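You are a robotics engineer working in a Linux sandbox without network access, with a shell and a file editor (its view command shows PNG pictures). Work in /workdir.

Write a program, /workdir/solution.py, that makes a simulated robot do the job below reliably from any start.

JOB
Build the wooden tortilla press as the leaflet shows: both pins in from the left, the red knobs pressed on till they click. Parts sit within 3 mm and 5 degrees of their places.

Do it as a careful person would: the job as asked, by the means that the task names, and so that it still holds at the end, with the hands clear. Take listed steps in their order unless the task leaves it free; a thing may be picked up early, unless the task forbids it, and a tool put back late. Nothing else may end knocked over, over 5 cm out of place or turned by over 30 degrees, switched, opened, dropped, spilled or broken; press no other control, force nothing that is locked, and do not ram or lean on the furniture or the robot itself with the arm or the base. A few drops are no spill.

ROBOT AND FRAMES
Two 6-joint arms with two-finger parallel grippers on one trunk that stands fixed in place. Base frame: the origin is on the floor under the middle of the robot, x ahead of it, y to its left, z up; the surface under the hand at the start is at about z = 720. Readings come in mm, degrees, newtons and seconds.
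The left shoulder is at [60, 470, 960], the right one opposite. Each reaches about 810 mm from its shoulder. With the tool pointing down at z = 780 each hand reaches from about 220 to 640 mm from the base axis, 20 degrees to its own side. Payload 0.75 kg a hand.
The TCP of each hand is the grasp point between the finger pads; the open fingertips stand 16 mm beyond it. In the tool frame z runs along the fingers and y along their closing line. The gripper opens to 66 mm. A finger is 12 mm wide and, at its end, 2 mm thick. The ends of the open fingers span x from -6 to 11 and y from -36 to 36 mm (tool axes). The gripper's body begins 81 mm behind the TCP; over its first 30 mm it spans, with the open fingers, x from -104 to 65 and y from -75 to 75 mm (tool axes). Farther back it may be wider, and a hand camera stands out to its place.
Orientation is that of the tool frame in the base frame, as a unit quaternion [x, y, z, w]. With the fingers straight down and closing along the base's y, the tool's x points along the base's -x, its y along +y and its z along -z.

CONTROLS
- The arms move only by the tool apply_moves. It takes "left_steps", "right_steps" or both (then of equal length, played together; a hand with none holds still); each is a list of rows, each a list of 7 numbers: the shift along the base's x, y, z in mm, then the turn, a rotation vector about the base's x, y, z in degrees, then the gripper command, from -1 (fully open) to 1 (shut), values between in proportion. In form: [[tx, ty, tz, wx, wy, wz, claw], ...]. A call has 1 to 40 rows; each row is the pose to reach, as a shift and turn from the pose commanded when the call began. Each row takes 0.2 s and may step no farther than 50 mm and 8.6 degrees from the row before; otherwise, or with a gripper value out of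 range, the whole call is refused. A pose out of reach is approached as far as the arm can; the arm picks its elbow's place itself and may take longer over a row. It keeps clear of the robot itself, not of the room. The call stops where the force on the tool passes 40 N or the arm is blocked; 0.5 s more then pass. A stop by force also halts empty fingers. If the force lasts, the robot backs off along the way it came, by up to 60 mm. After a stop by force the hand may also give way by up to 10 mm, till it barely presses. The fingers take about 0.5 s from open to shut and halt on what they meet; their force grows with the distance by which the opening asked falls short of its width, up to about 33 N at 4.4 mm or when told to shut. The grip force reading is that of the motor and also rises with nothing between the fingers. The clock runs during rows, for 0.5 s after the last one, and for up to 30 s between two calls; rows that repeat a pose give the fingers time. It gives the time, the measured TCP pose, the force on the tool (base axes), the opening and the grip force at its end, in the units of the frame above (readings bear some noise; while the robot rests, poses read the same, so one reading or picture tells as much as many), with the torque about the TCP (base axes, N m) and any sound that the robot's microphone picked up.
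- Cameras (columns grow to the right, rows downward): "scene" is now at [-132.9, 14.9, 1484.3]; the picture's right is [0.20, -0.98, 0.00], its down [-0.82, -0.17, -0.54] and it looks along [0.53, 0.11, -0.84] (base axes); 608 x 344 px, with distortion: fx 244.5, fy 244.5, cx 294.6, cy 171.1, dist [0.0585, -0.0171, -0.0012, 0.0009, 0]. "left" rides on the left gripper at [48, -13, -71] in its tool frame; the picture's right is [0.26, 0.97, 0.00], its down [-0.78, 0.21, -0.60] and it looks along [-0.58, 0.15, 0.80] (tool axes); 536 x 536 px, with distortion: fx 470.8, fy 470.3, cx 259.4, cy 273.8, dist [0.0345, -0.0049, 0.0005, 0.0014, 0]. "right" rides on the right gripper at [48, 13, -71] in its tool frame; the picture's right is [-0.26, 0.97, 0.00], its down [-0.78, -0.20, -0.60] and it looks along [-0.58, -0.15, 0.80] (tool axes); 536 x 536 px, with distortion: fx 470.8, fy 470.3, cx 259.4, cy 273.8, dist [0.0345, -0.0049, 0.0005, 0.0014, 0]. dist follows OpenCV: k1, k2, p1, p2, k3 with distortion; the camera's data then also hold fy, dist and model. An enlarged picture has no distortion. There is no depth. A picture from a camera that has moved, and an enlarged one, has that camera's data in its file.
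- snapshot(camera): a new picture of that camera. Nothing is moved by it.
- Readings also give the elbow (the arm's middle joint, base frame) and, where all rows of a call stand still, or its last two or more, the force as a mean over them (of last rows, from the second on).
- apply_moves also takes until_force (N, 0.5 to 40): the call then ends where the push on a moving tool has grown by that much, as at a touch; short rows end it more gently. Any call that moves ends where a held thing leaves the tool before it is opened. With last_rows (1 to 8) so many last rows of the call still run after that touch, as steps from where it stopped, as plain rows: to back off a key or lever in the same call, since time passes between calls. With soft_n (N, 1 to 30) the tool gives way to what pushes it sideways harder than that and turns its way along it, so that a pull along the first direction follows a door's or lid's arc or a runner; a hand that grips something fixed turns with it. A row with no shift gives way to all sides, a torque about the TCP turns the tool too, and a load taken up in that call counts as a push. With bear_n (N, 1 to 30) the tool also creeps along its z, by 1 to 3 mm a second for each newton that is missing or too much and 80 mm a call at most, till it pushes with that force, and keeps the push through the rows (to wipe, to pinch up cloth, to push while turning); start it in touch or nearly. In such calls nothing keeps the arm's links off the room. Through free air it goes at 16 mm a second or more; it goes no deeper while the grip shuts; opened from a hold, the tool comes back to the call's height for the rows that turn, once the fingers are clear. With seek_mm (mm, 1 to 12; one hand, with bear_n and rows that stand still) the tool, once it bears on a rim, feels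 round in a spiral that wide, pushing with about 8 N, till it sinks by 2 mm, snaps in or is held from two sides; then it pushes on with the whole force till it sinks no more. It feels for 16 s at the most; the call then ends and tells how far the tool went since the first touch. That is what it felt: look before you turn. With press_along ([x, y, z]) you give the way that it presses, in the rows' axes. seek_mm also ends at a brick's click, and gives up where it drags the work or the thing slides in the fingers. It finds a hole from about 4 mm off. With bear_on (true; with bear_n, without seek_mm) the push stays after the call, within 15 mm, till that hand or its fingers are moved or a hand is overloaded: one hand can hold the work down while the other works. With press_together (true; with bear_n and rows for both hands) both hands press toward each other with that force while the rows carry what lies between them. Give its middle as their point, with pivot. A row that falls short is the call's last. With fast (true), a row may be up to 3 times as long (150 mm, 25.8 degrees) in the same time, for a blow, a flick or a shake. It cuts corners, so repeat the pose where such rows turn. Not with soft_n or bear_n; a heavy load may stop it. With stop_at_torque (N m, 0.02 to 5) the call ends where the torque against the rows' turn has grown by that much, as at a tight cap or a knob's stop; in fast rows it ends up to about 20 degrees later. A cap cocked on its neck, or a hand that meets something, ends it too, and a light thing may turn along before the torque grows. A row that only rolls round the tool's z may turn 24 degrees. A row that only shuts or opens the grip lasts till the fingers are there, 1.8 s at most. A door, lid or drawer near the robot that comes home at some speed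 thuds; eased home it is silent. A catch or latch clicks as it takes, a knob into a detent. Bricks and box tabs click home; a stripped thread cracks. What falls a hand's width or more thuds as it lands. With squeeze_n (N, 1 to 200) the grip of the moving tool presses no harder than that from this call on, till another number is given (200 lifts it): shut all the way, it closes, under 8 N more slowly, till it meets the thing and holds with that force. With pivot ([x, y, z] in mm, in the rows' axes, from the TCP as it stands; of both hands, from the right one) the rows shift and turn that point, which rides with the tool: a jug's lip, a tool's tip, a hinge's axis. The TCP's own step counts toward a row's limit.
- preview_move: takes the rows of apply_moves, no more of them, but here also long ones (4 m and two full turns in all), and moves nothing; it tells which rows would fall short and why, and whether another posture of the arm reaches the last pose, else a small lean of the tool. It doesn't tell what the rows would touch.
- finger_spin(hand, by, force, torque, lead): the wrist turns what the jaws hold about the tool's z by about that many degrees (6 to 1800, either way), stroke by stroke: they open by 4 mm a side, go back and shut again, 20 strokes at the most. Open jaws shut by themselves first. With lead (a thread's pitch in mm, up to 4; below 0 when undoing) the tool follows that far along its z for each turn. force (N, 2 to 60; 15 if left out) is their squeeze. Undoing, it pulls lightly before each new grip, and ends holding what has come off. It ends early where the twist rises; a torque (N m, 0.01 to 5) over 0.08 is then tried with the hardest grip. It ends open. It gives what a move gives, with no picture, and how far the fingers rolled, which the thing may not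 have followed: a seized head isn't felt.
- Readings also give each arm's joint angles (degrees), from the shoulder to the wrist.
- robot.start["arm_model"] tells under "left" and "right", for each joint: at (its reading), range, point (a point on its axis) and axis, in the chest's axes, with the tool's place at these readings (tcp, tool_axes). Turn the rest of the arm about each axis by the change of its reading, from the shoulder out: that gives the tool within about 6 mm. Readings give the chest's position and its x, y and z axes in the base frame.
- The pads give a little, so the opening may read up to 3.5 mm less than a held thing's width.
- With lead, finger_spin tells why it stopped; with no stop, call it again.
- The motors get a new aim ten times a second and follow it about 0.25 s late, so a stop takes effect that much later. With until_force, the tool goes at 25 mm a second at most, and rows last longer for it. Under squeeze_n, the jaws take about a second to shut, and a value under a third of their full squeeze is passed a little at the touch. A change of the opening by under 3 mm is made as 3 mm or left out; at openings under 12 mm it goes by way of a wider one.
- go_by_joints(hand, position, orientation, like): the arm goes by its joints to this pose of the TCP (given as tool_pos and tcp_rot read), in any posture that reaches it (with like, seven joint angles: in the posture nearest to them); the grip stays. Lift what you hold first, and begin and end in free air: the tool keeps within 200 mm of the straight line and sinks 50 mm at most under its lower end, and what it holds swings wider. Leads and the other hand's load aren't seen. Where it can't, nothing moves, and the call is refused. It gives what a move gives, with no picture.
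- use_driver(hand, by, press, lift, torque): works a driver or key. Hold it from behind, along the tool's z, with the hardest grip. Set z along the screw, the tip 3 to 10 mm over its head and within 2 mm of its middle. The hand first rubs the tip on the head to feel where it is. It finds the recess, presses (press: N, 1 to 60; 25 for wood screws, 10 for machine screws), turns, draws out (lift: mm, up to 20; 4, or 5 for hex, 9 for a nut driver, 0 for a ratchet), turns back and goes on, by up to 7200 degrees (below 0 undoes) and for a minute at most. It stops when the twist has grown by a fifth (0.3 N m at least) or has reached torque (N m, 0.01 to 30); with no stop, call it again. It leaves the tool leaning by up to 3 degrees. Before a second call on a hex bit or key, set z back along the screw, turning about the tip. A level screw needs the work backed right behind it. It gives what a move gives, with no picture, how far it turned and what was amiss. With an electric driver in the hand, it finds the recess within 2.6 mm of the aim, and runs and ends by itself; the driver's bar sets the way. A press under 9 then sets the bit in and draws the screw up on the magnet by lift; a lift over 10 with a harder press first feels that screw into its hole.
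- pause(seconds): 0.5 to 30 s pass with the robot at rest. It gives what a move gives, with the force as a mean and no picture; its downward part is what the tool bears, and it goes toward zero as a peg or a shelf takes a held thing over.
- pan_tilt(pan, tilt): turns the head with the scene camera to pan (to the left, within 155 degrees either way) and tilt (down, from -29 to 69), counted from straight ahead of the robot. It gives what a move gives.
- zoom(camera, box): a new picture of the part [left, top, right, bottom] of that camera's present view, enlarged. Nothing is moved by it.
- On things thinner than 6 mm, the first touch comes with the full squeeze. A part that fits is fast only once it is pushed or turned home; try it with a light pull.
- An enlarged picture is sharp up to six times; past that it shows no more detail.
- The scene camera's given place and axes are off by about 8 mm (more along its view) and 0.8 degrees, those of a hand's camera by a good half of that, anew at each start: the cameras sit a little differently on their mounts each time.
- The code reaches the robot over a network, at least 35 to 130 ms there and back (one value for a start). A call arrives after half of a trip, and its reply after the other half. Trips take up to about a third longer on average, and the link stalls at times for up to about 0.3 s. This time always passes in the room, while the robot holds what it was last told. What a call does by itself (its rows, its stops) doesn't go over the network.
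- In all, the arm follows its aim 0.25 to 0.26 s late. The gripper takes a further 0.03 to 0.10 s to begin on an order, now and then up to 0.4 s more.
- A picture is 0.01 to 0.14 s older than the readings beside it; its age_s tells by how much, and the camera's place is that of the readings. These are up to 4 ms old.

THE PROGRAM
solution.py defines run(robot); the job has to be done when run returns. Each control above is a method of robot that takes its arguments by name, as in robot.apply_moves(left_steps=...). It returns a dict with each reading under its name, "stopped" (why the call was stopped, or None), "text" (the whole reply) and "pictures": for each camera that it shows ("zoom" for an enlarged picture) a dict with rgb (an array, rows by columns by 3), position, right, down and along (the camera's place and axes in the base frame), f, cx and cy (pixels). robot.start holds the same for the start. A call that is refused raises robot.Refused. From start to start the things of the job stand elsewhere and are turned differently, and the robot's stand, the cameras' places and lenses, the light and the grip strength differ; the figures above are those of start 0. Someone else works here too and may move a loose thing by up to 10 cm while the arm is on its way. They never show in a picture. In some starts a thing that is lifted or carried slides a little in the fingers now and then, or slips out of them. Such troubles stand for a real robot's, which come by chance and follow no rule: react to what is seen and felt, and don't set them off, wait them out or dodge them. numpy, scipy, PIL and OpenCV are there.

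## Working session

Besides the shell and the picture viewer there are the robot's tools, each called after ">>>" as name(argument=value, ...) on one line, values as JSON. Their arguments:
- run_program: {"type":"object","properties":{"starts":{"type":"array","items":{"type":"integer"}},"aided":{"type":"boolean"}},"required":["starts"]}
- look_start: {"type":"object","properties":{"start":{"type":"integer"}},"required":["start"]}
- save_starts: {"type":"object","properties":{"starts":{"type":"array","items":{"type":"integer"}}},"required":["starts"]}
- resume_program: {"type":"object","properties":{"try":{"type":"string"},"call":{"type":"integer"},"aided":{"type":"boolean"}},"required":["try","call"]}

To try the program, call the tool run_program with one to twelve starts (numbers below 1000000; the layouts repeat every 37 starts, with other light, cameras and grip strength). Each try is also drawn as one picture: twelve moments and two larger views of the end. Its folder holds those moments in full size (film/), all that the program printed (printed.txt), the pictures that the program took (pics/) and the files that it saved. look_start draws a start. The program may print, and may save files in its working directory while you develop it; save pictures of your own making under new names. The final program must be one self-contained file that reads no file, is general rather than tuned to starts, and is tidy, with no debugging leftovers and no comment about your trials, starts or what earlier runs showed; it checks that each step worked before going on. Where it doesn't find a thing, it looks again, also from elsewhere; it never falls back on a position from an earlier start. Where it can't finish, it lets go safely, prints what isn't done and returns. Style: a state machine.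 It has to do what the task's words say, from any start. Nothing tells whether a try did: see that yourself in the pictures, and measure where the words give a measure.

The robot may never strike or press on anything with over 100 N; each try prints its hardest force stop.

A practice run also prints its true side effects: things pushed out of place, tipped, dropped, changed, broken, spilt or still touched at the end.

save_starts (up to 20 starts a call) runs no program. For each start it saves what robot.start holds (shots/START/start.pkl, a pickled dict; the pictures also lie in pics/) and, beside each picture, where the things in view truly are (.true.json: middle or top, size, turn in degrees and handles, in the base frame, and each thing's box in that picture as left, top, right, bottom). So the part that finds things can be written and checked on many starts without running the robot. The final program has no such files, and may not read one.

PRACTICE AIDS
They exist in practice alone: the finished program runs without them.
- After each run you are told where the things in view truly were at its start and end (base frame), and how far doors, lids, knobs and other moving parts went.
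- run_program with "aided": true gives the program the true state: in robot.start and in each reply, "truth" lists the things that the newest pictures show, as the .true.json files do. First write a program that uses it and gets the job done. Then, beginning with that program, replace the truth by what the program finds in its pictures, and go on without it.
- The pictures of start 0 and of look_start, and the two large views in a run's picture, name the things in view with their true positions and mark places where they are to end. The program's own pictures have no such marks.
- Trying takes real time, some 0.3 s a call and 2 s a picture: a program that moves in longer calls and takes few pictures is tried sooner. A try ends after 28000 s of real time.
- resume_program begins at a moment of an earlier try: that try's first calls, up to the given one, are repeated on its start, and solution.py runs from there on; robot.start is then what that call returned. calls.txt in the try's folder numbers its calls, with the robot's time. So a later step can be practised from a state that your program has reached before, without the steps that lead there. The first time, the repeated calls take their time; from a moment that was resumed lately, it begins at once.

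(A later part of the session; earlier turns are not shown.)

```bash
cd /workdir; cat src/h_job.py
```

```text
# ------------------------------------------------------------------------------------------------ the leaflet

class Mating(NamedTuple):
    """How a kind of part goes to its seat, in the base's axes."""
    hand: str  # the arm that usually does it
    way: np.ndarray  # the direction in which the part goes home
    nose: np.ndarray  # the point of the part that has to be right
    gates: list  # offsets from the seat, in free air, at which the part is lined up
    stages: list  # distances from the seat, in touch, at which the progress is checked


MATINGS = {"block": Mating("left", -Z, -TENON * Z, [36 * Z, 18 * Z], [8, 0]),
           "post": Mating("left", -Z, -TENON * Z, [36 * Z, 18 * Z], [8, 0]),
           "lid": Mating("right", -Z, LID_HOLE, [12 * X + 97 * Z, 50 * Z], [30, 19, 5, 0]),
           "bar": Mating("left", -Z, 0 * Z, [32 * Z, 13 * Z], [3, 0]),
           "lever": Mating("right", -Z, LEVER_HOLE, [52 * Z, 32 * Z], [20, 5, 0]),
           "pin": Mating("left", -Y, -PIN_LENGTH * Y, [125 * Y, 103 * Y], [82, 59, 19, 0]),
           "knob": Mating("right", Y, 0 * Y, [-33 * Y, -15 * Y], [5])}
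# The point of a part that later parts have to meet.
MEETINGS = {"block": BLOCK_HOLE, "post": POST_HOLE, "lid": np.array([-25.0, 0, 38]), "pin": -PIN_LENGTH * Y}


class Step(NamedTuple):
    """A step of the leaflet: where the part's origin belongs in the base's axes, and the steps whose parts guide it."""
    name: str
    kind: str
    place: tuple
    guides: tuple = ()


STEPS = [RIGHT_BLOCK := Step("right hinge block", "block", (100, -31.5, 0)),
         LEFT_BLOCK := Step("left hinge block", "block", (100, 31.5, 0)),
         RIGHT_POST := Step("right lever post", "post", (-100, -27.5, 0)),
         LEFT_POST := Step("left lever post", "post", (-100, 27.5, 0)),
         LID := Step("lid", "lid", (15.8, 0, 0), (RIGHT_BLOCK, LEFT_BLOCK)),
         HINGE_PIN := Step("hinge pin", "pin", (100, 42.5, 28.2), (LEFT_BLOCK,)),
         Step("hinge knob", "knob", (100, -44.7, 28.2), (HINGE_PIN,)),
         Step("pressure bar", "bar", (-9.3, 0, 44.8), (LID,)),
         Step("lever", "lever", (1, 0, 63.8), (RIGHT_POST, LEFT_POST)),
         LEVER_PIN := Step("lever pin", "pin", (-100, 42.5, 64.9), (LEFT_POST,)),
         Step("lever knob", "knob", (-100, -44.7, 64.9), (LEVER_PIN,))]


# ------------------------------------------------------------------------------------------------ the job

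DRAWN_EDGE = 255.0  # the base's near edge comes this far toward the robot
ATTEMPTS = 8


class State(enum.Enum):
    SURVEY = enum.auto()
    DRAW_BASE = enum.auto()
    NEXT_STEP = enum.auto()
    PICK = enum.auto()
    SET_ASIDE = enum.auto()
    MATE = enum.auto()
    PUSH_HOME = enum.auto()
    RETURN_BASE = enum.auto()
    LET_GO = enum.auto()
    REPORT = enum.auto()
    DONE = enum.auto()


class Job:
    """The state machine. Each state is a method that does its work, checks it, and names the next state."""

    def __init__(self, robot):
        self.rig = Rig(robot)
        self.bench, self.belief = Bench(self.rig), self.rig.belief
        self.base = self.bench.base
        self.state, self.step, self.arm = State.SURVEY, STEPS[0], self.rig.left
        self.placed, self.clicked, self.attempts = {}, set(), {}
        self.eyes, self.exits = [], {}

    def run(self):
        # For each state: its work, the state to go on with after trouble, and the one to go on with when it is given up.
        table = {State.SURVEY: (self.survey, State.SURVEY, State.REPORT),
                 State.DRAW_BASE: (self.draw_base, State.DRAW_BASE, State.RETURN_BASE),
                 State.NEXT_STEP: (self.next_step, State.NEXT_STEP, State.LET_GO),
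                 State.PICK: (self.pick, State.NEXT_STEP, State.LET_GO),
                 State.SET_ASIDE: (self.set_aside, State.NEXT_STEP, State.LET_GO),
                 State.MATE: (self.mate, State.NEXT_STEP, State.LET_GO),
                 State.PUSH_HOME: (self.push_home, State.NEXT_STEP, State.LET_GO),
                 State.LET_GO: (self.let_go, State.LET_GO, State.RETURN_BASE),
                 State.RETURN_BASE: (self.return_base, State.RETURN_BASE, State.REPORT),
                 State.REPORT: (self.report, State.REPORT, State.DONE)}
        while self.state is not State.DONE:
            work, retry, give_up = table[self.state]
            key = (self.state, self.step)
            self.attempts[key] = self.attempts.get(key, 0) + 1
            if self.attempts[key] > ATTEMPTS * (3 if self.state is State.NEXT_STEP else 1):
                self.state = give_up
                continue
            try:
                self.state = work()
            except (Trouble, self.rig.robot.Refused) as trouble:
                print(f"{self.state.name.lower()} ({self.step.name}): {trouble}")
                self.state = retry
            self.withdraw()

    # ---------------------------------------------------------------- looking

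    def look(self, at, arms=None, width=260):
        """Looks at a spot with the head and with the hands. Gives the views and the share of each body's edges found."""
        arms = self.eyes if arms is None else arms
        views = [self.rig.shoot(arm, at, width) for arm in (None, *arms)]
        return views, self.rig.look(views, self.bench.things + [finger for arm in arms if arm.gap > 15 for finger in arm.fingers])

    def look_at_base(self, at, moved):
        """Looks at a spot of the press, whose base may have been moved by some millimetres."""
        self.belief.loosen(self.base, moved * spread((1, 1, 0.15), (0.1, 0.2, 0.4)))
        for part in self.placed.values():
            self.belief.loosen(part, moved * spread(0.12, 0.25))
        saved = self.belief.save()
        views, shares = self.look(at, width=300)
        if shares.get(self.base, 1) < 0.6:
            self.belief.restore(saved)
            if not self.bench.find_base(views):
                raise Trouble("the base is not to be seen")
            shares = self.rig.look(views, self.bench.things)
        return views, shares

    def watch(self, moved):
        """Looks at the part in the working hand and at what lies round it. Tells whether it is still held as it was."""
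        arm, part = self.arm, self.arm.held
        self.check_hold(arm)
        before = part.local
        self.belief.loosen(part, (0.4 + moved) * spread((0.5, 0.1, 0.5), (0.15, 0.8, 0.15)), arm.pose)
        views, shares = self.look_at_base(carry(part.pose, MATINGS[part.kind].nose), moved)
        if shares.get(part, 0) < 0.3 and not self.bench.find_in_hand(arm, views):
            raise Trouble(f"the {part.kind} is not to be seen in the hand")
        distance, angle = mismatch(part.kind, before, part.local)
        return distance < 6 and angle < 7

    def check_hold(self, arm):
        if arm.held and abs(arm.gap + 1.5 - arm.grasp.width) > 4.5:
            part, arm.held = arm.held, None
            self.belief.put(part, self.bench.board, part.pose, spread(1, 1))
            part.known = False
            raise Trouble(f"the {part.kind} has slipped from the fingers")

    def search(self, parts, centre, radius, sights):
        """Looks at a region from one side after another, till the parts are found."""
        arm = self.rig.left if centre[1] > self.bench.board.at[1] else self.rig.right
        self.rig.park(self.rig.other(arm))
        for forward_share, inward_share in sights:
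            if (T := self.rig.vantage(arm, centre, (forward_share, -inward_share * arm.side, -1), 380)) is None:
                continue
            self.rig.travel(arm, T)
            views, _ = self.look(centre, [arm], 350)
            self.find(parts, views, centre, radius)
            if all(part.known for part in parts):
                return

    def find(self, parts, views, centre, radius):
        for part in parts:
            part.known = part.known or self.bench.find_in_stock(part, views)
        for part in parts:
            part.known = part.known or self.bench.find(part, views, centre, radius)

    def follow_up(self, views, shares):
        """Searches for loose parts that are not where they were. Tells whether all is as it was."""
        same = True
        for part in self.bench.parts:
            if shares.get(part, 1) < 0.25 and part.root is self.rig.room and part not in self.placed.values():
                before, part.known = part.pose, False
                if not self.bench.choose(part, views, [(before, spread(3, 3), pose(part.middle))], part.parent, 0.3):
                    self.bench.find(part, views, part.middle, 125)
                same = same and part.known and mismatch(part.kind, before, part.pose) < (4, 5)
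        return same

    def locate(self):
        """The parts that could serve the present step; if none is known, they are searched for."""
        parts = [part for part in self.bench.parts if part.kind == self.step.kind and part not in self.placed.values()]
        mating, seat, board = MATINGS[self.step.kind], self.seat(self.step), self.bench.board.pose
        lost = [part for part in parts if not part.known]
        if lost and length(lost[0].middle - carry(seat, SHAPES[self.step.kind].middle)) < length(mating.gates[0]) + 30:
            views, _ = self.look_at_base(seat[:3, 3], 1)
            guesses = [(seat @ pose(-depth * mating.way), spread(3, 3), seat) for depth in range(0, int(length(mating.gates[-1])), 8)]
            self.bench.choose(lost[0], views, guesses, self.base, 0.35)
        regions = [*(part.middle * (1, 1, 0) + board[2, 3] * Z for part in lost),
                   *carry(board, [(20, 330, 10), (0, -220, 10), (-200, 170, 0), (-200, -170, 0), (-60, 0, 20), (-190, 400, 0), (-190, -400, 0)])]
        for k, centre in enumerate(regions):
            if any(part.known for part in parts) and (k >= len(lost) or all(part.known for part in parts)):
                break
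            self.search(parts, centre, 170, [(0.45, 0.35), (0.1, 0.7)])
        near = [part for part in parts if part.known and mismatch(part.kind, part.pose, seat)[0] < 30]
        return near or [part for part in parts if part.known]

    # ---------------------------------------------------------------- seats

    def seat(self, step):
        """The pose that a step's part should have, given where the parts that guide it truly are."""
        offset, way = np.zeros(3), MATINGS[step.kind].way
        for guide in step.guides:
            offset += (carry(self.placed[guide].local, MEETINGS[guide.kind]) - MEETINGS[guide.kind] - guide.place) / len(step.guides)
        return self.base.pose @ pose(step.place + offset - (offset @ way) * way)

    def misfit(self, step, part):
        """How far a part's nose is short of its seat and beside it, and by how much the part is turned."""
        mating, seat = MATINGS[step.kind], self.seat(step)
        miss = mating.nose - carry(inv(seat) @ part.pose, mating.nose)
        return miss @ mating.way, length(np.cross(miss, mating.way)), mismatch(part.kind, part.pose, seat)[1]

    def sits(self, step, tolerance):
        short, aside, angle = self.misfit(step, self.placed[step])
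        return abs(short) < max(tolerance, 2.0) and aside < tolerance and angle < 4.5 and (step.kind != "knob" or step in self.clicked)

    def gates(self):
        return [self.base.pose[:3, :3] @ gate for gate in MATINGS[self.step.kind].gates]

    def way(self, kind):
        return self.base.pose[:3, :3] @ MATINGS[kind].way

    # ---------------------------------------------------------------- getting clear

    def withdraw(self, *arms):
        """Takes hands out of tight places by the ways noted for them, opening those that hold nothing."""
        for arm in arms or list(self.exits):
            opening, poses = self.exits.pop(arm, (None, []))
            try:
                self.check_hold(arm)
            except Trouble as trouble:
                print(trouble)
            try:
                if opening and not arm.held and arm.opening < opening - 1:
                    self.rig.grip(arm, opening)
                if poses:
                    self.rig.follow(arm, *poses, step=8)
            except (Trouble, self.rig.robot.Refused) as trouble:
                print(f"drawing back: {trouble}")

    def release(self, stance, parent):
        """Lets go of the held part, draws back, and looks where the part has come to rest."""
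        arm, part = stance.arm, stance.arm.held
        back = standoff(part.kind, inv(part.local))
        self.belief.put(part, parent, part.pose, spread(1.0, 1.5), pose(part.middle))
        arm.held, self.exits[arm] = None, (stance.opening, [arm.pose @ pose(-back * Z)])
        self.withdraw(arm)
        views, shares = self.look_at_base(part.middle, 0.5)
        if shares.get(part, 0) < 0.3 and not self.bench.choose(part, views, [(part.pose, spread(4, 5), pose(part.middle))], parent, 0.3):
            part.known = False
            raise Trouble(f"the {part.kind} is not where it was let go")

    def set_fingers(self, contacts, way, ahead=0 * X):
        """Sets shut fingers on bodies; `contacts` gives each arm's body and a point in that body's axes."""
        relative = {}
        for arm, (body, point) in contacts.items():
            T = touching(self.rig, arm, body, carry(body.pose, point), way, ahead)
            relative[arm], arm.opening = inv(body.pose) @ T, 0
            self.rig.travel(arm, shifted(T, 45 * Z - 7 * way))
            self.eyes = [*dict.fromkeys([*self.eyes, arm])]
        self.look_at_base(np.mean([carry(body.pose, point) for body, point in contacts.values()], axis=0), 0.3)
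        for arm, (body, _) in contacts.items():
            T = body.pose @ relative[arm]
            self.exits[arm] = (None, [shifted(T, -6 * way), shifted(T, 45 * Z - 7 * way)])
            self.rig.follow(arm, shifted(T, -6 * way), step=8)
            self.rig.settle(arm, shifted(T, -5 * way), way=way)
        self.look_at_base(np.mean([carry(body.pose, point) for body, point in contacts.values()], axis=0), 0.3)
        self.rig.press({arm: (body.pose @ relative[arm], FINGERTIP, way) for arm, (body, _) in contacts.items()}, 0, 1)

    def shove(self, moves, way, most):
        """Pushes on with the fingers that are set, each by its shift. Gives the shifts that were made."""
        before = {arm: carry(arm.pose, FINGERTIP) for arm in moves}
        self.rig.press({arm: (shifted(arm.pose, by), FINGERTIP, way) for arm, by in moves.items()}, most / 3, most, 0.5)
        for arm in moves:
            self.exits[arm] = (None, [shifted(arm.pose, -6 * way), shifted(arm.pose, 45 * Z - 7 * way)])
        return {arm: carry(arm.pose, FINGERTIP) - before[arm] for arm in moves}

    # ---------------------------------------------------------------- the states

    def survey(self):
        """Finds the board and the parts, and how the cameras sit on the hands."""
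        rig, bench = self.rig, self.bench
        attempt = self.attempts[self.state, self.step] - 1
        for arm in rig.arms:
< truncated lines 279-338 >
...16), wall)
            rig.press({arm: (shifted(arm.pose, (spot - carry(arm.pose, FINGERTIP)) * Z), FINGERTIP, -Z)}, -2, 1, 2)
        finally:
            self.exits[arm] = (21.5, [shifted(arm.pose, 14 * Z), shifted(arm.pose, (10, 0, 50))])
            tip = carry(inv(board.pose) @ arm.pose, FINGERTIP)
            T = shifted(board.pose @ resting_base(tip[0] + 116), (tip[1] - wall[1]) * Y)
            self.belief.put(self.base, board, T, spread((3, 3, 1), (0.5, 1, 2)))
        self.withdraw()
        self.look_at_base(self.base.at, 0)
        return State.DRAW_BASE

    def next_step(self):
        """Goes through the leaflet to the first step that is not done. The latest part must suit the one to come."""
        self.eyes = []
        for step in STEPS:
            self.step = step
            if step not in self.placed:
                self.arm = next((arm for arm in self.rig.arms if arm.held and arm.held.kind == step.kind), None)
                return State.MATE if self.arm else State.PICK
            latest = step == list(self.placed)[-1]
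            tolerance = 1.0 + 0.3 * self.attempts.get((State.MATE, step), 0) if latest and step.kind in ("lid", "lever") else 2.8
            if not self.sits(step, min(tolerance, 2.8)):
                if step.kind in ("pin", "knob") and self.misfit(step, self.placed[step])[1] < 4:
                    return State.PUSH_HOME
                if latest:
                    del self.placed[step]
                    return State.NEXT_STEP
        return State.RETURN_BASE

    def plan(self, parts):
        """The part to take and the stance in which to take it: straight to its seat if that is easy, else by a rest."""
        mating, options = MATINGS[self.step.kind], []
        usual = [arm for arm in self.rig.arms if arm.name == mating.hand and not arm.held]
        for arms in (usual, [arm for arm in self.rig.arms if not arm.held]):
            for part in parts:
                planner = Planner(self.rig, self.bench, part)
                stocked = any(length(part.at - carry(self.bench.board.pose, place)) < 5 for place in STOCK[part.kind])
                fixed = part.parent is self.base or (stocked and part.kind in ("block", "post", "pin", "knob"))
                picks = planner.stances(arms, part.pose, LIFTS, SKEWS[:1] if fixed else SKEWS)
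                places = planner.stances(arms, self.seat(self.step), self.gates())
                options.append((*planner.direct(picks, places, mating.nose, self.way(part.kind)), part))
                if arms is not usual:
                    cost, pick, _ = planner.staged(picks.values(), places.values())
                    options.append((cost + 3, pick, part))
            cost, stance, part = min(options, key=lambda option: option[0])
            if cost < 12:
                break
        if cost == np.inf:
            raise Trouble(f"no grasp suits the {self.step.kind}")
        return part, stance

    def pick(self):
        """Takes the step's part and lifts it."""
        rig, parts = self.rig, self.locate()
        if not parts:
            raise Trouble(f"no {self.step.kind} is to be found")
        part, stance = self.plan(parts)
        planned, arm = part.pose, stance.arm
        relative = inv(planned) @ stance.tool
        back = pose(-standoff(part.kind, relative) * Z)
        rig.park(rig.other(arm))
        self.arm, self.eyes, arm.opening = arm, [arm], stance.opening
        rig.travel(arm, stance.tool @ back)
        self.belief.loosen(part, spread((0.7, 0.7, 0.1), (0.1, 0.1, 1)), pose(part.middle))
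        views, shares = self.look(part.middle, width=300)
        if not self.follow_up(views, shares) or mismatch(part.kind, planned, part.pose)[0] > 8:
            return State.PICK
        T = part.pose @ relative
        self.exits[arm] = (stance.opening, [T @ back])
        rig.settle(arm, T @ back, tolerance=1.5, way=T[:3, 2])
        rig.follow(arm, T @ pose(-3 * Z), step=7)
        rig.settle(arm, T)
        rig.grip(arm, 0)
        if abs(arm.gap + 1.5 - stance.grasp.width) > 4.5:
            raise Trouble(f"the fingers have missed the {part.kind}")
        self.belief.put(part, arm.tool, arm.pose @ inv(stance.grasp.pose), spread((1.8, 0.3, 1.8), (0.7, 2.5, 0.7)), arm.pose @ pose(8 * Z))
        arm.held, arm.grasp = part, stance.grasp
        arm.unsettle(1)
        self.exits[arm] = (stance.opening, [shifted(arm.pose, lift) for lift in LIFTS[::-1]])
        self.withdraw()
        return State.MATE if arm.held else State.NEXT_STEP

    def held_grasp(self):
        return Grasp(inv(self.arm.held.local), self.arm.grasp.width)

    def set_aside(self):
        """Sets the held part down on the table, in a pose from which a better grasp can be had."""
        rig, arm, part = self.rig, self.arm, self.arm.held
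        planner = Planner(rig, self.bench, part)
        places = planner.stances(rig.arms, self.seat(self.step), self.gates()) if part.kind == self.step.kind else {}
        hold = [Stance(0.0, arm, self.held_grasp(), part.pose, arm.pose, 0.0)]
        rest = planner.staged(hold, places.values())[2] or planner.staged(hold, [])[2]
        if rest is None:
            raise Trouble(f"there is no place to set the {part.kind} down")
        rig.park(rig.other(arm))
        self.eyes, spot = [arm], inv(self.bench.board.pose) @ rest.part
        rig.travel(arm, shifted(rest.tool, LIFTS[0]))
        for height in (LIFTS[0], 10 * Z):
            rig.settle(arm, shifted(self.bench.board.pose @ spot, height) @ inv(part.local), tolerance=1.5)
            self.watch(0)
        self.exits[arm] = (rest.opening, [shifted(arm.pose, 30 * Z)])
        rig.press({arm: (shifted(self.bench.board.pose @ spot, -3 * Z) @ inv(part.local), FINGERTIP, -Z)}, 0, 2)
        self.release(rest, self.bench.board)
        return State.NEXT_STEP

    def mate(self):
        """Carries the held part to its seat, lines it up, presses it in by stages and lets go."""
        rig, step, arm, part = self.rig, self.step, self.arm, self.arm.held
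        mating, self.eyes = MATINGS[step.kind], [arm]
        rig.park(rig.other(arm))
        self.watch(0)
        stance = Planner(rig, self.bench, part).stance(arm, self.held_grasp(), self.seat(step), self.gates(), least=0.2)
        if stance is None:
            return State.SET_ASIDE
        variant = inv(self.seat(step)) @ stance.part

        def goal(offset):
            T = self.seat(step) @ pose(offset) @ variant @ inv(part.local)
            return T, carry(part.local, mating.nose), self.way(step.kind)

        if step.kind == "knob":
            self.touch_pin(step.guides[0])
        rig.travel(arm, goal(mating.gates[0])[0])
        for gate in mating.gates:
            for _ in range(4):
                T, nose, way = goal(gate)
                rig.settle(arm, T, nose, 2.5 if gate is mating.gates[0] else 1.0, way)
                self.exits[arm] = (stance.opening, [goal(mating.gates[0])[0]])
                if not self.watch(0):
                    return State.MATE
                if apart(T, goal(gate)[0])[0] < (8 if gate is mating.gates[0] else 2.0):
                    break
        T, nose, way = goal(mating.gates[-1])
        rig.settle(arm, T, nose, 0.6, way)
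        rig.heard = ""
        for depth in mating.stages:
            self.exits[arm] = (stance.opening, [goal(gate)[0] for gate in mating.gates[::-1]])
            self.insert(goal, depth)
            if depth and step.kind in ("lid", "lever"):
                rig.settle(arm, *goal(depth * Z)[:2], 0.6, way if depth > 25 else self.way("pin"), free=False)
        if step.kind == "knob":
            self.snap_knob(lambda: goal(0 * Z))
        self.release(stance, self.placed[step.guides[0]] if step.kind == "knob" else self.base)
        self.placed[step] = part
        if step.kind == "knob":
            self.push_pin(step.guides[0])
        return State.NEXT_STEP

    def insert(self, goal, depth):
        """Presses the held part on to a stage. Where it sticks, it is eased back, lined up again and rubbed round."""
        rig, arm, mating = self.rig, self.arm, MATINGS[self.step.kind]
        for radius in (0, 0, 2.5, 4):
            if radius:
                _, nose, way = goal(0 * Z)
                rig.move({arm: arm.circling(nose, way, radius)}, {arm: (nose, 4 * way)})
            rig.press({arm: goal(-depth * mating.way)}, 1, 4)
            if not self.watch(1):
                raise Trouble(f"the {self.step.kind} has shifted in the fingers")
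            short = self.misfit(self.step, arm.held)[0]
            if short < depth + (2.5 if depth else 1.5):
                return
            T, nose, way = goal(-(short + 1.5) * mating.way)
            rig.move({arm: arm.correction(T, nose, 0.6)}, {arm: (nose, 0 * Z)})
        raise Trouble(f"the {self.step.kind} does not go in")

    def touch_pin(self, step):
        """Sets the left fingers on a pin's head and pushes the pin home; they stay there."""
        self.set_fingers({self.rig.left: (self.placed[step], PIN_HEAD * Y)}, self.way("pin"))
        self.push_pin(step)

    def push_pin(self, step):
        """Pushes a pin home with the left fingers, which are on its head."""
        pin, way, arm = self.placed[step], self.way("pin"), self.rig.left
        for _ in range(8):
            short = self.misfit(step, pin)[0]
            if short < 1.0:
                return
            made = self.shove({arm: min(short, 15) * way}, way, 5)[arm] @ way
            self.belief.put(pin, self.base, shifted(pin.pose, made * way), spread((0.4, 1 + abs(made) / 3, 0.4), 0.7))
            self.look_at_base(pin.at, 1.5)
        raise Trouble("the pin does not go home")

    def snap_knob(self, goal):
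        """Presses knob and pin together, harder and harder, till the knob is heard to take."""
        rig, left, right = self.rig, self.rig.left, self.rig.right
        backing, way = left.q, self.way("knob")
        for force in (4, 9, 14, 18, 22, 26, 30, 34):
            T, nose, _ = goal()
            done = rig.move({right: right.correction(T, nose, 3), left: [backing]}, {right: (nose, force * way), left: (FINGERTIP, -force * way)})
            if "snap" in rig.heard or "click" in rig.heard:
                self.clicked.add(self.step)
            if self.step in self.clicked or not done:
                break
        rig.move({right: [right.q], left: [left.q]}, {right: (), left: ()})
        self.belief.loosen(self.placed[self.step.guides[0]], spread((0.2, 1.5, 0.2), 0.4))

    def push_home(self):
        """Pushes a pin, or a knob on its pin, the rest of the way with shut fingers."""
        step, part, right = self.step, self.placed[self.step], self.rig.right
        self.rig.park(right)
        self.touch_pin(step if step.kind == "pin" else step.guides[0])
        if step.kind == "knob" and step not in self.clicked:
            self.rig.heard = ""
            self.set_fingers({right: (part, -KNOB_LENGTH * Y)}, self.way("knob"))
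            T = shifted(right.pose, self.misfit(step, part)[0] * self.way("knob"))
            self.snap_knob(lambda: (T, FINGERTIP, None))
            self.belief.loosen(part, spread((0.3, 3, 0.3), 1))
            self.withdraw(right)
            self.look_at_base(part.at, 1)
            self.push_pin(step.guides[0])
        return State.NEXT_STEP

    def let_go(self):
        """The job cannot be finished: what the hands hold is set down."""
        self.arm = next((arm for arm in self.rig.arms if arm.held), None)
        if self.arm is None:
            return State.RETURN_BASE
        self.set_aside()
        return State.LET_GO

    def return_base(self):
        """Slides the base home with two fingertips on its near face, and nudges it sideways where the brackets catch it."""
        rig, bench = self.rig, self.bench
        self.eyes = []
        for arm in rig.arms:
            rig.park(arm)
        self.look_at_base(self.base.at, 0.5)
        near, far = bench.base_ends
        if bench.along > -2.5 and near[2] < 2.5:
            return State.REPORT
        if bench.along > -4 and abs(near[1]) > 0.6:
            return self.nudge_base(0)
        if -37 < bench.along < -26 and abs(far[1]) > 0.8:
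            return self.nudge_base(1)
        points = {arm: np.array([-120, 78 * arm.side, -11]) for arm in rig.arms}
        self.set_fingers({arm: (self.base, point) for arm, point in points.items()}, X, -bench.along * X)
        self.eyes = []
        for stop in (-185, -150, -100, -72, -50, -34, -17, 1.5):
            if stop < bench.along + 6:
                continue
            near, far = bench.base_ends
            near, far = (end[1] - np.clip(end[1], *np.array([-0.2, 0.2]) * (stop - bench.along)) for end in (near, far))
            target = bench.board.pose @ pose((stop, (near + far) / 2, 0), (far - near) / 240 / DEGREE * Z) @ pose(-stop * X) @ resting_base(min(stop, -2))
            target = shifted(target, max(stop + 2, 0) * X)
            moves = {arm: carry(target, point) - carry(self.base.pose, point) for arm, point in points.items()}
            lacking = np.mean([moves[arm] - made for arm, made in self.shove(moves, X, 8).items()], axis=0)
            self.belief.put(self.base, bench.board, shifted(target, -lacking[0] * X), spread((2, 2, 2), (0.5, 1.5, 1)))
            self.look_at_base(self.base.at, 0)
            if bench.along < stop - 5 or (stop == -34 and abs(bench.base_ends[1, 1]) > 0.8):
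                break
        self.belief.loosen(self.base, spread((1, 1, 2), (0.5, 1, 0.5)))
        return State.RETURN_BASE

    def nudge_base(self, end):
        """Pushes the base's near (0) or far (1) end sideways on to the middle line."""
        side = np.sign(self.bench.base_ends[end, 1])
        arm, way = self.rig.left if side > 0 else self.rig.right, -side * Y
        self.set_fingers({arm: (self.base, ((-60, 55)[end], 85 * side, -13))}, way)
        for _ in range(5):
            error = self.bench.base_ends[end, 1] * side
            if error < 0.45:
                break
            self.shove({arm: 0.75 * error * way}, way, 10)
            self.belief.loosen(self.base, spread((0.3, 0.5 + error / 2, 1.5), (0.5, 0.7, 0.2 + error / 8)))
            self.look_at_base(self.base.at, 0)
        return State.RETURN_BASE

    def report(self):
        """Takes the hands clear, has a last look, and says what is not done."""
        for arm in self.rig.arms:
            self.rig.park(arm)
        for part in self.placed.values():
            self.belief.loosen(part, spread(0.4, 0.4))
        self.eyes = []
        self.look_at_base(self.base.at, 0.5)
        undone = [step.name for step in STEPS if step not in self.placed or not self.sits(step, 3.0)]
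        if self.bench.along < -3 or self.bench.base_ends[0, 2] > 3:
            undone.append("base back in its brackets")
        print("Not done: " + ", ".join(undone) if undone else "The tortilla press is built.")
        return State.DONE


def run(robot):
    Job(robot).run()
```

```bash
cd /workdir; sed -n 272,345p src/h_job.py
```

```text
    # ---------------------------------------------------------------- the states

    def survey(self):
        """Finds the board and the parts, and how the cameras sit on the hands."""
        rig, bench = self.rig, self.bench
        attempt = self.attempts[self.state, self.step] - 1
        for arm in rig.arms:
            rig.anchor(arm)
        rig.move({arm: arm.swing(arm.q, inverse(arm.side, PARK[arm.name])) for arm in rig.arms})
        rig.turn_head((0, 10, -10)[attempt % 3], 52 - 3 * (attempt // 3))
        if self.look(bench.board.at, [], 650)[1].get(bench.board, 0) < 0.4:
            raise Trouble("the board is not to be seen")
        views = [rig.shoot(None, carry(bench.board.pose, (0, -230, 10)), 330)]
        for arm in rig.arms:
            T = rig.vantage(arm, carry(bench.board.pose, (-20, 160 * arm.side, 10)), (0.5, -0.4 * arm.side, -1), 360)
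            rig.travel(arm, T if T is not None else PARK[arm.name])
        for arm in rig.arms:
            views.append(rig.shoot(arm))
            if not rig.fit_camera_mount(arm, views[-1]):
                print(f"the {arm.name} camera does not show its fingers well")
        rig.look(views, bench.things + rig.left.fingers + rig.right.fingers)
        for side, centre in ((-1, (0, -230, 10)), (1, (20, 340, 20))):
            parts = [part for part in bench.parts if SIDES[MATINGS[part.kind].hand] == side]
            for part in parts:
                part.known = part.known or (side < 0 and bench.find_in_stock(part, views))
            if not all(part.known for part in parts):
                self.search(parts, carry(bench.board.pose, centre), 185, [(0.45, 0.35), (0.7, 0.1), (0.15, 0.7)])
        return State.DRAW_BASE

    def draw_base(self):
        """Pinches the wall between a near mortise and the base's edge, lifts it over the brackets and draws it near."""
        rig, bench, board = self.rig, self.bench, self.bench.board
        goal = DRAWN_EDGE + 120 - board.at[0]
        if bench.along < goal + 15:
            return State.NEXT_STEP
        options = []
        for arm, lean in itertools.product(rig.arms, (0, 4, 8, 12, 17)):
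            wall, rotation = np.array([-113.75, (28 - lean / 6) * arm.side, -9.5]), pointing(-90 * arm.side, lean)
            grasp = shifted(rotation, wall - carry(rotation, FINGERTIP))
            options.append((arm.strain(self.base.pose @ grasp) + lean / 12, arm, wall, grasp))
        _, arm, wall, grasp = min(options, key=lambda option: option[0])
        rig.park(rig.other(arm))
        self.eyes, arm.opening = [arm], 21.5
        rig.travel(arm, self.base.pose @ shifted(grasp, 45 * Z))
        for height in (45, 16):
            rig.settle(arm, self.base.pose @ shifted(grasp, height * Z), tolerance=1.5)
            self.look_at_base(carry(self.base.pose, wall), 0)
        rig.settle(arm, self.base.pose @ shifted(grasp, 13 * Z), tolerance=0.7, way=Z)
        self.exits[arm] = (21.5, [shifted(arm.pose, 25 * Z)])
        if rig.press({arm: (self.base.pose @ grasp, FINGERTIP, -Z)}, 0, 2) > 3:
            raise Trouble("the finger does not go into the mortise")
        rig.grip(arm, 0)
        if not 8 < arm.gap < 16:
            raise Trouble("the fingers have missed the base")
        level, poses = board.at[2] + BRACKET_HEIGHT + BASE_THICKNESS + wall[2], []
        for along in np.linspace(min(bench.along, -2), goal, 12):
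            spot = carry(board.pose @ resting_base(along), wall)
            height = max(spot[2] + np.interp(along, (-112, 0), (1, 5)), level)
            poses.append(pose(np.r_[spot[:2], height], 1.5 * Y) @ shifted(grasp, -wall))
        try:
            start = carry(arm.pose, FINGERTIP)
            lift = (carry(poses[0], FINGERTIP) - start) * Z + X
            if rig.press({arm: (shifted(arm.pose, lift), FINGERTIP, Z)}, 3, 6, 2) > 3.5:
                spot = start
            else:
                rig.move({arm: arm.line(*poses[1:], step=7)}, {arm: (FINGERTIP, 2 * Z - 2 * X)})
                spot = carry(board.pose @ resting_base(carry(inv(board.pose) @ arm.pose, FINGERTIP)[0] + 116), wall)
            rig.press({arm: (shifted(arm.pose, (spot - carry(arm.pose, FINGERTIP)) * Z), FINGERTIP, -Z)}, -2, 1, 2)
        finally:
            self.exits[arm] = (21.5, [shifted(arm.pose, 14 * Z), shifted(arm.pose, (10, 0, 50))])
            tip = carry(inv(board.pose) @ arm.pose, FINGERTIP)
            T = shifted(board.pose @ resting_base(tip[0] + 116), (tip[1] - wall[1]) * Y)
            self.belief.put(self.base, board, T, spread((3, 3, 1), (0.5, 1, 2)))
        self.withdraw()
```

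```bash
cd /workdir; cat src/e_robot.py
```

```text
# ------------------------------------------------------------------------------------------------ clearance

MARGINS = {"knuckle": 3, "left": 7, "right": 7, "forearm": 10, "leaflet": 15, "shirt": 10, "platform": 2}


class Cluster:
    """Several posed shapes as one set of points and solids, for measuring clearances. Rough models get a margin."""

    def __init__(self, pieces):
        solids = [np.c_[normals @ T[:3, :3].T, -bounds - MARGINS.get(kind, 0) - normals @ T[:3, :3].T @ T[:3, 3]]
                  for kind, T in pieces for normals, bounds, *_ in SHAPES[kind].solids]
        planes = np.array([np.resize(solid, (max(map(len, solids)), 4)) for solid in solids], np.float32)
        self.normals, self.offsets = planes[..., :3].transpose(1, 0, 2), planes[..., 3].T[..., None]
        self.points = np.vstack([carry(T, SHAPES[kind].skin) for kind, T in pieces]).astype(np.float32)
        self.margins = np.concatenate([np.full(len(SHAPES[kind].skin), MARGINS.get(kind, 0), np.float32) for kind, _ in pieces])
        self.low, self.high = self.points.min(axis=0) - 45, self.points.max(axis=0) + 45

    def distance(self, other, T):
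        points = carry(T, other.points).astype(np.float32)
        close = np.all((points > self.low) & (points < self.high), axis=1)
        if not close.any():
            return 30.0
        points, margins = points[close], other.margins[close]
        middle, half = (points.max(axis=0) + points.min(axis=0)) / 2, np.ptp(points, axis=0) / 2
        near = (self.normals @ middle - np.abs(self.normals) @ half + self.offsets[..., 0]).max(axis=0) < 40
        gaps = (self.normals[:, near] @ points.T + self.offsets[:, near]).max(axis=0) - margins
        return float(gaps.min(initial=30.0))

    def clearance(self, other, T):
        """The gap, up to 30 mm, to another cluster that stands at the pose T."""
        return min(self.distance(other, T), other.distance(self, inv(T)))


# ------------------------------------------------------------------------------------------------ the robot

class Trouble(Exception):
    """A step has gone wrong in a way that a fresh look and another attempt may mend."""


WANDER = spread(0.8, 0.3)
PARK = {name: shifted(pointing(0, 0), (330, 470 * side, 990)) for name, side in SIDES.items()}


def reported_pose(reply, name):
    T = pose(reply[name + "_tool_pos"])
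    T[:3, :3] = Rotation.from_quat(reply[name + "_tcp_rot"]).as_matrix()
    return T


def jaw_poses(gap):
    return [pose(gap / 2 * Y), np.diag([1.0, -1, 1, 1]) @ pose(gap / 2 * Y)]


def hand_pieces(name, gap):
    return [(name, np.eye(4)), *((kind, T) for kind in ("finger", "knuckle") for T in jaw_poses(gap))]


@functools.cache
def empty_hand(name, gap):
    return Cluster(hand_pieces(name, gap))


class Arm:
    """One arm: where it truly is, and the commands that bring its soft, sticky joints to given angles."""

    # For each joint: by how much the command must usually lead it to move it down or up, and its N m for each degree.
    LEAD = np.array([[-0.17, 0.15], [-2.3, -0.2], [-0.65, 0.2], [-0.2, 0.15], [-0.35, 0.15], [-0.15, 0.15]])
    STIFFNESS = np.array([3.25, 3.25, 3.4, 1.2, 1.2, 0.5])

    def __init__(self, name, belief, start):
        self.name, self.side, self.belief = name, SIDES[name], belief
        self.linkage = belief.add(Linkage(self.side), Linkage.SPREAD)
        self.tool = belief.add(Body(name, self.linkage), WANDER)
        mount = inv(reported_pose(start, name)) @ picture_pose(start["pictures"][name])
        self.camera = belief.add(Body(None, self.tool, mount), spread(3.5, 0.35))
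        self.fingers = [belief.add(Body("finger", self.tool)) for _ in range(2)]
        self.knuckles = [belief.add(Body("knuckle", finger)) for finger in self.fingers]
        self.forearm = belief.add(Body("forearm", self.tool))
        self.linkage.q = np.delete(start[name + "_joint angles"], 2)
        self.aim, self.opening, self.held, self.grasp = reported_pose(start, name), WIDE_OPEN, None, None
        self.lead, self.lead_doubt = self.LEAD.copy(), np.zeros((6, 2, 2))
        self.command, self.sense = self.q, np.zeros(6, int)
        self.unsettle(1.0)
        self.read(start)

    @property
    def q(self):
        return self.linkage.q

    @property
    def pose(self):
        return self.tool.pose

    def read(self, reply):
        """Takes in new readings. The part of the error that the joints do not explain changes as the hand travels."""
        angles, reported = np.delete(reply[self.name + "_joint angles"], 2), reported_pose(reply, self.name)
        rounded, weights = forward(self.side, angles), np.array([0.6, 0.6, 0.6, 0.7, 0.7, 0.7])
        miss = np.r_[reported[:3, 3] - rounded[:3, 3], turn_of(reported @ inv(rounded))] * weights
        J = jacobian(self.side, angles, reported[:3, 3]) * weights[:, None]
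        before, self.linkage.q = self.pose, angles + np.linalg.solve(J.T @ J + np.eye(6), J.T @ miss)
        distance, angle = apart(before, self.pose)
        if distance + angle > 0.5:
            self.belief.fade(self.tool, np.exp(-(distance + 3 * angle + 4) / 500), WANDER)
            self.unsettle((distance + 3 * angle) / 400)
        self.gap, self.force = reply[self.name + "_finger_gap"], np.array(reply[self.name + "_contact_force"])
        for finger, T in zip(self.fingers, jaw_poses(self.gap)):
            finger.local = T
        frames, _, tool = links(self.side, self.q)
        self.forearm.local = inv(tool) @ frames[3]

    def pose_at(self, q):
        return self.linkage.solve(q)[0] @ self.tool.local

    def joints_for(self, T, like=None, rounds=3):
        """The readings at which the tool truly has the pose T, or None."""
        error = inv(forward(self.side, self.q)) @ self.pose
        for turn in range(rounds):
            q = inverse(self.side, T @ inv(error), like)
            if q is None:
                return None
            if turn < rounds - 1:
                error = inv(forward(self.side, q)) @ self.pose_at(q)
        return q if np.all((q > JOINT_LOW + 2) & (q < JOINT_HIGH - 2)) else None

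    def strain(self, T):
        """How awkward a tool pose is: near full stretch, near a straight wrist or near a joint's limit."""
        q = self.joints_for(T, rounds=2) if T[2, 2] < 0 and wrist_reach(self.side, T) < 615 else None
        if q is None or q[2] < 31 or q[4] < 14:
            return np.inf
        margins = np.minimum(q - JOINT_LOW, JOINT_HIGH - q)
        if margins.min() < 7:
            return np.inf
        return np.sum(np.clip([(66 - q[2]) / 15, (40 - q[4]) / 15, *(25 - margins) / 12], 0, None) ** 2) + (q[3] / 120) ** 2 + (q[5] / 150) ** 2

    def hand(self):
        """The gripper with its load, in the tool's axes."""
        load = [(self.held.kind, self.held.local)] if self.held else []
        return Cluster(hand_pieces(self.name, max(self.gap, self.opening)) + load)

    def line(self, *poses, step=12.0):
        """Joint angles, one set a row, along straight lines through the poses."""
        path, here = [self.q], self.pose
        for T in poses:
            distance, angle = apart(here, T)
            count = int(max(distance / step, angle * 4 / step)) + 1
            for k in range(1, count + 1):
                path.append(self.joints_for(blend(here, T, k / count), path[-1]))
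                if path[-1] is None:
                    raise Trouble(f"the {self.name} arm cannot reach along its line")
            here = T
        return path[1:]

    def swing(self, start, goal, step=32.0):
        """Joint angles, one set a row, of an even swing that starts and ends gently."""
        probes = [forward(self.side, start + share * (goal - start)) for share in np.linspace(0, 1, 7)]
        pace = max(max(distance / step, angle * 5 / step) for distance, angle in map(apart, probes, probes[1:]))
        count = int(7.5 * pace) + 1
        shares = np.arange(1, count + 1) / count
        return [start + (share - np.sin(2 * np.pi * share) / (9 * np.pi)) * (goal - start) for share in shares]

    def correction(self, T, nose, slack):
        """A short path that brings `nose`, a point in the tool's axes, to its place at the pose T.

        The wrist's joints move in jerks, so they stay where they are unless they are off by more than `slack`.
        """
        goal = self.joints_for(T, self.q)
        if goal is None:
            raise Trouble(f"a pose is out of the {self.name} arm's reach")
        goal[3:] = np.where(np.abs(goal - self.q)[3:] > slack, goal[3:], self.q[3:])
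        for _ in range(2):
            point = carry(self.pose_at(goal), nose)
            J = jacobian(self.side, goal, point)[:3, :3]
            goal[:3] += np.linalg.solve(J, carry(T, nose) - point)
        goal[:3] = np.where(np.abs(goal - self.q)[:3] * length(J.T) > 0.3, goal[:3], self.q[:3])
        count = int(apart(self.pose, self.pose_at(goal))[0] / 4) + 1
        return [self.q + (goal - self.q) * (k + 1) / count for k in range(count)]

    def circling(self, nose, way, radius):
        """A path that takes the nose round its present place, across `way`, in a spiral that widens and narrows again."""
        steer = np.linalg.inv(jacobian(self.side, self.q, carry(self.pose, nose))[:3, :3])
        across = unit(np.cross(way, X if abs(way[0]) < 0.7 else Y))
        return [self.q + np.r_[steer @ carry(pose(turn=way * 36 * k), across) * radius * min(k / 14, 1, (30 - k) / 5), 0, 0, 0]
                for k in range(1, 31)]

    def commands(self, path, nose=FINGERTIP, force=0 * Z):
        """The commanded poses for a path along which the nose exerts a force.

        A joint that moves is led by its friction, after its slack is taken up.
        """
        commands, last, self.sense = [], self.q, np.zeros(6, int)
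        torques = force @ jacobian(self.side, self.q, carry(self.pose, nose))[:3] / DEGREE / 1000
        middle, half = self.lead.mean(axis=1) + torques / self.STIFFNESS, (self.lead[:, 1] - self.lead[:, 0]) / 2
        for q in path:
            self.sense = np.where(np.abs(q - last) > 0.005, np.sign(q - last), self.sense).astype(int)
            if not commands:
                commands.append(last + middle + 0.8 * self.sense * half)
            commands.append(q + middle + self.sense * half)
            last = q
        self.command = commands[-1]
        return [forward(self.side, np.clip(q, JOINT_LOW, JOINT_HIGH)) for q in commands]

    def unsettle(self, share):
        """The joints' leads change with the posture and the load."""
        self.lead_doubt += np.array([0.06, 0.6, 0.4, 0.08, 0.15, 0.05])[:, None, None] ** 2 * min(share, 1) * [[1, 0.5], [0.5, 1]]

    def learn(self):
        """After a move in free air, each joint that moved has stopped where its lead just fails to move it on."""
        for joint in np.flatnonzero(self.sense):
            way, doubt = int(self.sense[joint] > 0), self.lead_doubt[joint]
            gain = doubt[way] / (doubt[way, way] + (0.08, 0.12, 0.14, 0.25, 0.25, 0.25)[joint] ** 2)
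            self.lead[joint] += gain * np.clip(self.command[joint] - self.q[joint] - self.lead[joint, way], -1.5, 1.5)
            self.lead[joint].sort()
            doubt -= np.outer(gain, doubt[way])
        self.lead = np.clip(self.lead, self.LEAD - 1.8, self.LEAD + 1.8)
        self.unsettle(0.01)

    def rows(self, poses):
        claw = float(np.clip(1 - 2 * self.opening / WIDE_OPEN, -1, 1))
        rows = [[*map(float, T[:3, 3] - self.aim[:3, 3]), *map(float, turn_of(T @ inv(self.aim))), claw] for T in poses]
        self.aim = poses[-1]
        return rows


class Rig:
    """The robot with its belief about the room: moving, looking, and keeping the two in step."""

    def __init__(self, robot):
        self.robot, self.belief = robot, Belief()
        self.room = Body()
        self.eye = self.belief.add(Body(None, self.room), spread(8, 0.6))
        self.platform = self.belief.add(Body("platform", self.room))
        self.arms = [Arm(name, self.belief, robot.start) for name in SIDES]
        self.left, self.right = self.arms
        self.lenses = {name: {key: picture[key] for key in ("f", "cx", "cy", "dist")} | {"size": picture["rgb"].shape[1::-1]}
                       for name, picture in robot.start["pictures"].items()}
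        self.heard = ""

    def call(self, name, **arguments):
        reply = getattr(self.robot, name)(**arguments)
        if "left_tool_pos" in reply:
            for arm in self.arms:
                arm.read(reply)
        self.heard += reply["text"]
        return reply

    def anchor(self, arm):
        """Makes the commanded pose a known one: the present reading."""
        arm.aim, arm.sense = forward(arm.side, arm.q), np.zeros(6, int)
        try:
            self.call("go_by_joints", hand=arm.name, position=arm.aim[:3, 3].tolist(), like=np.insert(arm.q, 2, 0).tolist(),
                      orientation=Rotation.from_matrix(arm.aim[:3, :3]).as_quat().tolist())
        except self.robot.Refused:
            pass  # A call that was stopped leaves the command at the reading anyway.

    def send(self, plans):
        """Plays commanded poses, a list for each arm, in rows that keep to the limits. False if they were cut short."""
        count = max(map(len, plans.values()))
        rows, last = {arm: [] for arm in plans}, {arm: arm.aim for arm in plans}
        for k in range(count):
            goal = {arm: poses[min(k, len(poses) - 1)] for arm, poses in plans.items()}
            parts = 1 + int(max(max(distance / 48, angle / 8.3) for distance, angle in (apart(last[arm], goal[arm]) for arm in plans)))
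            for arm in plans:
                rows[arm] += [blend(last[arm], goal[arm], (part + 1) / parts) for part in range(parts)]
            last = goal
        for first in range(0, max(map(len, rows.values())), 40):
            reply = self.call("apply_moves", **{arm.name + "_steps": arm.rows(rows[arm][first:first + 40]) for arm in plans})
            if reply["stopped"] or "out of reach" in reply["text"]:
                for arm in plans:
                    self.anchor(arm)
                return False
        return True

    def move(self, paths, pushes=None):
        """Moves arms along their paths of joint angles. `pushes` gives nose and force for those that are in touch."""
        pushes = pushes or {}
        done = self.send({arm: (poses := arm.commands(path, *pushes.get(arm, ()))) + poses[-1:] for arm, path in paths.items()})
        for arm in paths:
            if done and arm not in pushes:
                arm.learn()
        return done

    def grip(self, arm, opening):
        """Opens or shuts the jaws while the arm holds still."""
        arm.opening = opening
        self.move({arm: [arm.q] * 2})

    def follow(self, arm, *poses, step=12.0):
        """Moves the tool through free air along straight lines."""
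        if not self.move({arm: arm.line(*poses, step=step)}):
            raise Trouble(f"the {arm.name} hand met something")

    def settle(self, arm, T, nose=FINGERTIP, tolerance=1.0, way=0 * Z, free=True):
        """Brings a point of the tool to its place at the pose T; errors along `way` count less. If not free, it may be in touch."""
        if apart(arm.pose, T)[0] > 12:
            self.follow(arm, T)
        for turn in range(9 if free else 3):
            miss, slack = carry(T, nose) - carry(arm.pose, nose), (0.3 + 0.3 * tolerance) * (1 + turn / 3)
            path = arm.correction(T, nose, slack)
            if length(miss - 0.7 * (miss @ way) * way) < tolerance * (1 + turn / 8) and np.all(path[-1][3:] == arm.q[3:]):
                break
            if not self.move({arm: path}, None if free else {arm: ()}):
                raise Trouble(f"the {arm.name} hand met something")

    def press(self, goals, first, most, tolerance=0.8):
        """Brings noses to their places against resistance; `goals` gives each arm's pose, nose and way.

        The force added rises from `first` to `most` newtons as needed. Gives the distance that is still lacking.
        """
        forces = dict.fromkeys(goals, first)
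        while True:
            done = self.move({arm: arm.correction(T, nose, 1.5) for arm, (T, nose, _) in goals.items()},
                             {arm: (nose, forces[arm] * way) for arm, (_, nose, way) in goals.items()})
            lacking = {arm: (carry(T, nose) - carry(arm.pose, nose)) @ way for arm, (T, nose, way) in goals.items()}
            behind = [arm for arm in goals if lacking[arm] > tolerance]
            if not done or not behind or any(forces[arm] >= most for arm in behind):
                return max(lacking.values())
            for arm in behind:
                forces[arm] = min(most, forces[arm] + np.clip(0.8 * lacking[arm], 1, 4))

    def other(self, arm):
        return self.right if arm is self.left else self.left

    def clutter(self, without, more=(), but=None):
        """The solids, less one and less all that ride on the bodies `without`, and further pairs of kind and pose."""
        return Cluster([*((body.kind, body.pose) for body in self.belief.solids([but]) if not any(map(body.rides_on, without))), *more])

    def route(self, arm, goal):
        """A path to the joint angles `goal` that stays clear of everything, over higher ground if need be."""
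        hand, clutter, ends, best = arm.hand(), self.clutter([arm.tool]), (arm.q, goal), (-np.inf, None)
        poses = [arm.pose_at(q) for q in ends]
        room = [clutter.clearance(hand, T) for T in poses]
        for lifts in ((0, 0), (40, 0), (0, 40), (40, 40), (90, 40), (40, 90), (90, 90), (160, 160), (240, 240)):
            stops = [ends[0], *(self.raised(arm, q, T, lift) for q, T, lift in zip(ends, poses, lifts) if lift), ends[1]]
            path = [q for a, b in zip(stops, stops[1:]) for q in arm.swing(a, b)]
            spare = np.inf
            for a, b in zip([arm.q] + path, path):
                for T in (arm.pose_at((a + b) / 2), arm.pose_at(b)):
                    need = min(20, *(gap + 0.15 * apart(T, end)[0] - 1 for gap, end in zip(room, poses)))
                    spare = min(spare, clutter.clearance(hand, T) - need)
                if spare < min(best[0], 0):
                    break
            if spare >= 0:
                return path
            best = max(best, (spare, path), key=lambda option: option[0])
        if best[0] < -15:
            raise Trouble(f"the {arm.name} hand has no clear way")
        return best[1]

    @staticmethod
    def raised(arm, q, T, lift):
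        """The joint angles for a pose higher up, drawn toward the shoulder as far as the reach demands."""
        inward = unit((shoulder(arm.side) - T[:3, 3]) * (1, 1, 0))
        for back in range(0, 200, 10):
            above = shifted(T, lift * Z + back * inward)
            if wrist_reach(arm.side, above) < 590 and (joints := arm.joints_for(above, q, 2)) is not None:
                return joints
        return q

    def travel(self, arm, T):
        """Takes the tool to a pose by a clear route."""
        goal = arm.joints_for(T)
        if goal is None:
            raise Trouble(f"a pose is out of the {arm.name} arm's reach")
        if not self.move({arm: self.route(arm, goal)}):
            raise Trouble(f"the {arm.name} hand met something on its way")

    def park(self, arm):
        if apart(arm.pose, PARK[arm.name])[0] > 40:
            self.travel(arm, PARK[arm.name])

    def turn_head(self, pan, tilt):
        self.call("pan_tilt", pan=pan, tilt=tilt)
        picture = self.call("zoom", camera="scene", box=[0, 0, *self.lenses["scene"]["size"]])["pictures"]["zoom"]
        self.belief.put(self.eye, self.room, picture_pose(picture), spread(8, 0.6))

    def shoot(self, arm=None, at=None, width=np.inf):
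        """A view of an arm's camera, or of the head's, enlarged till it is about `width` mm high round a point."""
        name, camera = (arm.name, arm.camera) if arm else ("scene", self.eye)
        lens = self.lenses[name]
        size = np.array(lens["size"], float)
        box, middle = size, size / 2
        if at is not None:
            local = carry(inv(camera.pose), at)
            box = size * np.clip(width * lens["f"] / local[2] / size[1], 1 / 6, 1)
            slope = local[:2] / local[2]
            middle = slope * (1 + lens["dist"][0] * slope @ slope) * lens["f"] + (lens["cx"], lens["cy"])
            middle = np.clip(middle, box / 2, size - box / 2)
        reply = self.call("zoom", camera=name, box=np.r_[middle - box / 2, middle + box / 2].round(1).tolist())
        view = View(reply["pictures"]["zoom"], camera)
        view.pose = camera.pose
        return view

    def look(self, views, bodies):
        """Updates the belief with the views, and gives the share of its edges that each body showed, with all that ride on it.

        Bodies that are not where they should be are left out of the update; those out of sight are not listed.
        """
        saved, shares = self.belief.save(), {}
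        bodies = [body for body in bodies if body.known]
        for _ in range(3):
            found = self.belief.fit(views, bodies) if bodies else {}
            for body in bodies:
                counts = np.array([result for (_, other), result in found.items() if other.rides_on(body)]).reshape(-1, 2)
                if counts[:, 0].sum() >= 15:
                    shares[body] = float(np.average(counts[:, 1], weights=counts[:, 0]))
            missing = [body for body in bodies if shares.get(body, 1) < 0.25]
            if not missing:
                break
            bodies = [body for body in bodies if body not in missing]
            self.belief.restore(saved)
        return shares

    def fit_camera_mount(self, arm, view):
        """Finds how the camera sits on the hand, from the open fingers in its view."""
        search, shifts = Search(self.belief, [view], self.belief.bodies, 1.5), grid((-13.5,) * 3, (13.5,) * 3, 1.5)
        merit = sum(search.rate("finger", finger.pose, shifts)[0] for finger in arm.fingers) - (length(shifts) / 40) ** 2
        saved = self.belief.save()
        arm.camera.local = shifted(arm.camera.local, -shifts[merit.argmax()] @ arm.pose[:3, :3])
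        found = self.belief.fit([view], arm.fingers, rough=False)
        if len(found) == 2 and min(share for _, share in found.values()) > 0.5:
            return True
        self.belief.restore(saved)
        return False

    def vantage(self, arm, at, sight, distance, keep_off=()):
        """A free and easy tool pose from which the camera has a point in the clear part of its view, about along `sight`.

        `keep_off` lists further pairs of kind and pose to stay clear of.
        """
        axis, options = unit(np.array([0, -0.15, 1])), []
        for heading, lean, roll in itertools.product(range(0, 360, 30), (10, 25, 40), range(0, 360, 30)):
            rotation = pointing(heading, lean, roll)
            camera = rotation @ arm.camera.local
            miss = np.arccos(np.clip(camera[:3, :3] @ axis @ unit(np.array(sight, float)), -1, 1)) / DEGREE
            if miss < 40:
                T = shifted(rotation, at - carry(camera, axis * distance))
                options.append((arm.strain(T) + (miss / 12) ** 2 + apart(T, arm.pose)[1] / 90, T))
        hand, clutter = arm.hand(), self.clutter([arm.tool], keep_off)
        for cost, T in sorted(options, key=lambda option: option[0]):
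            if cost < np.inf and clutter.clearance(hand, T) > 22:
                return T
        return None
```

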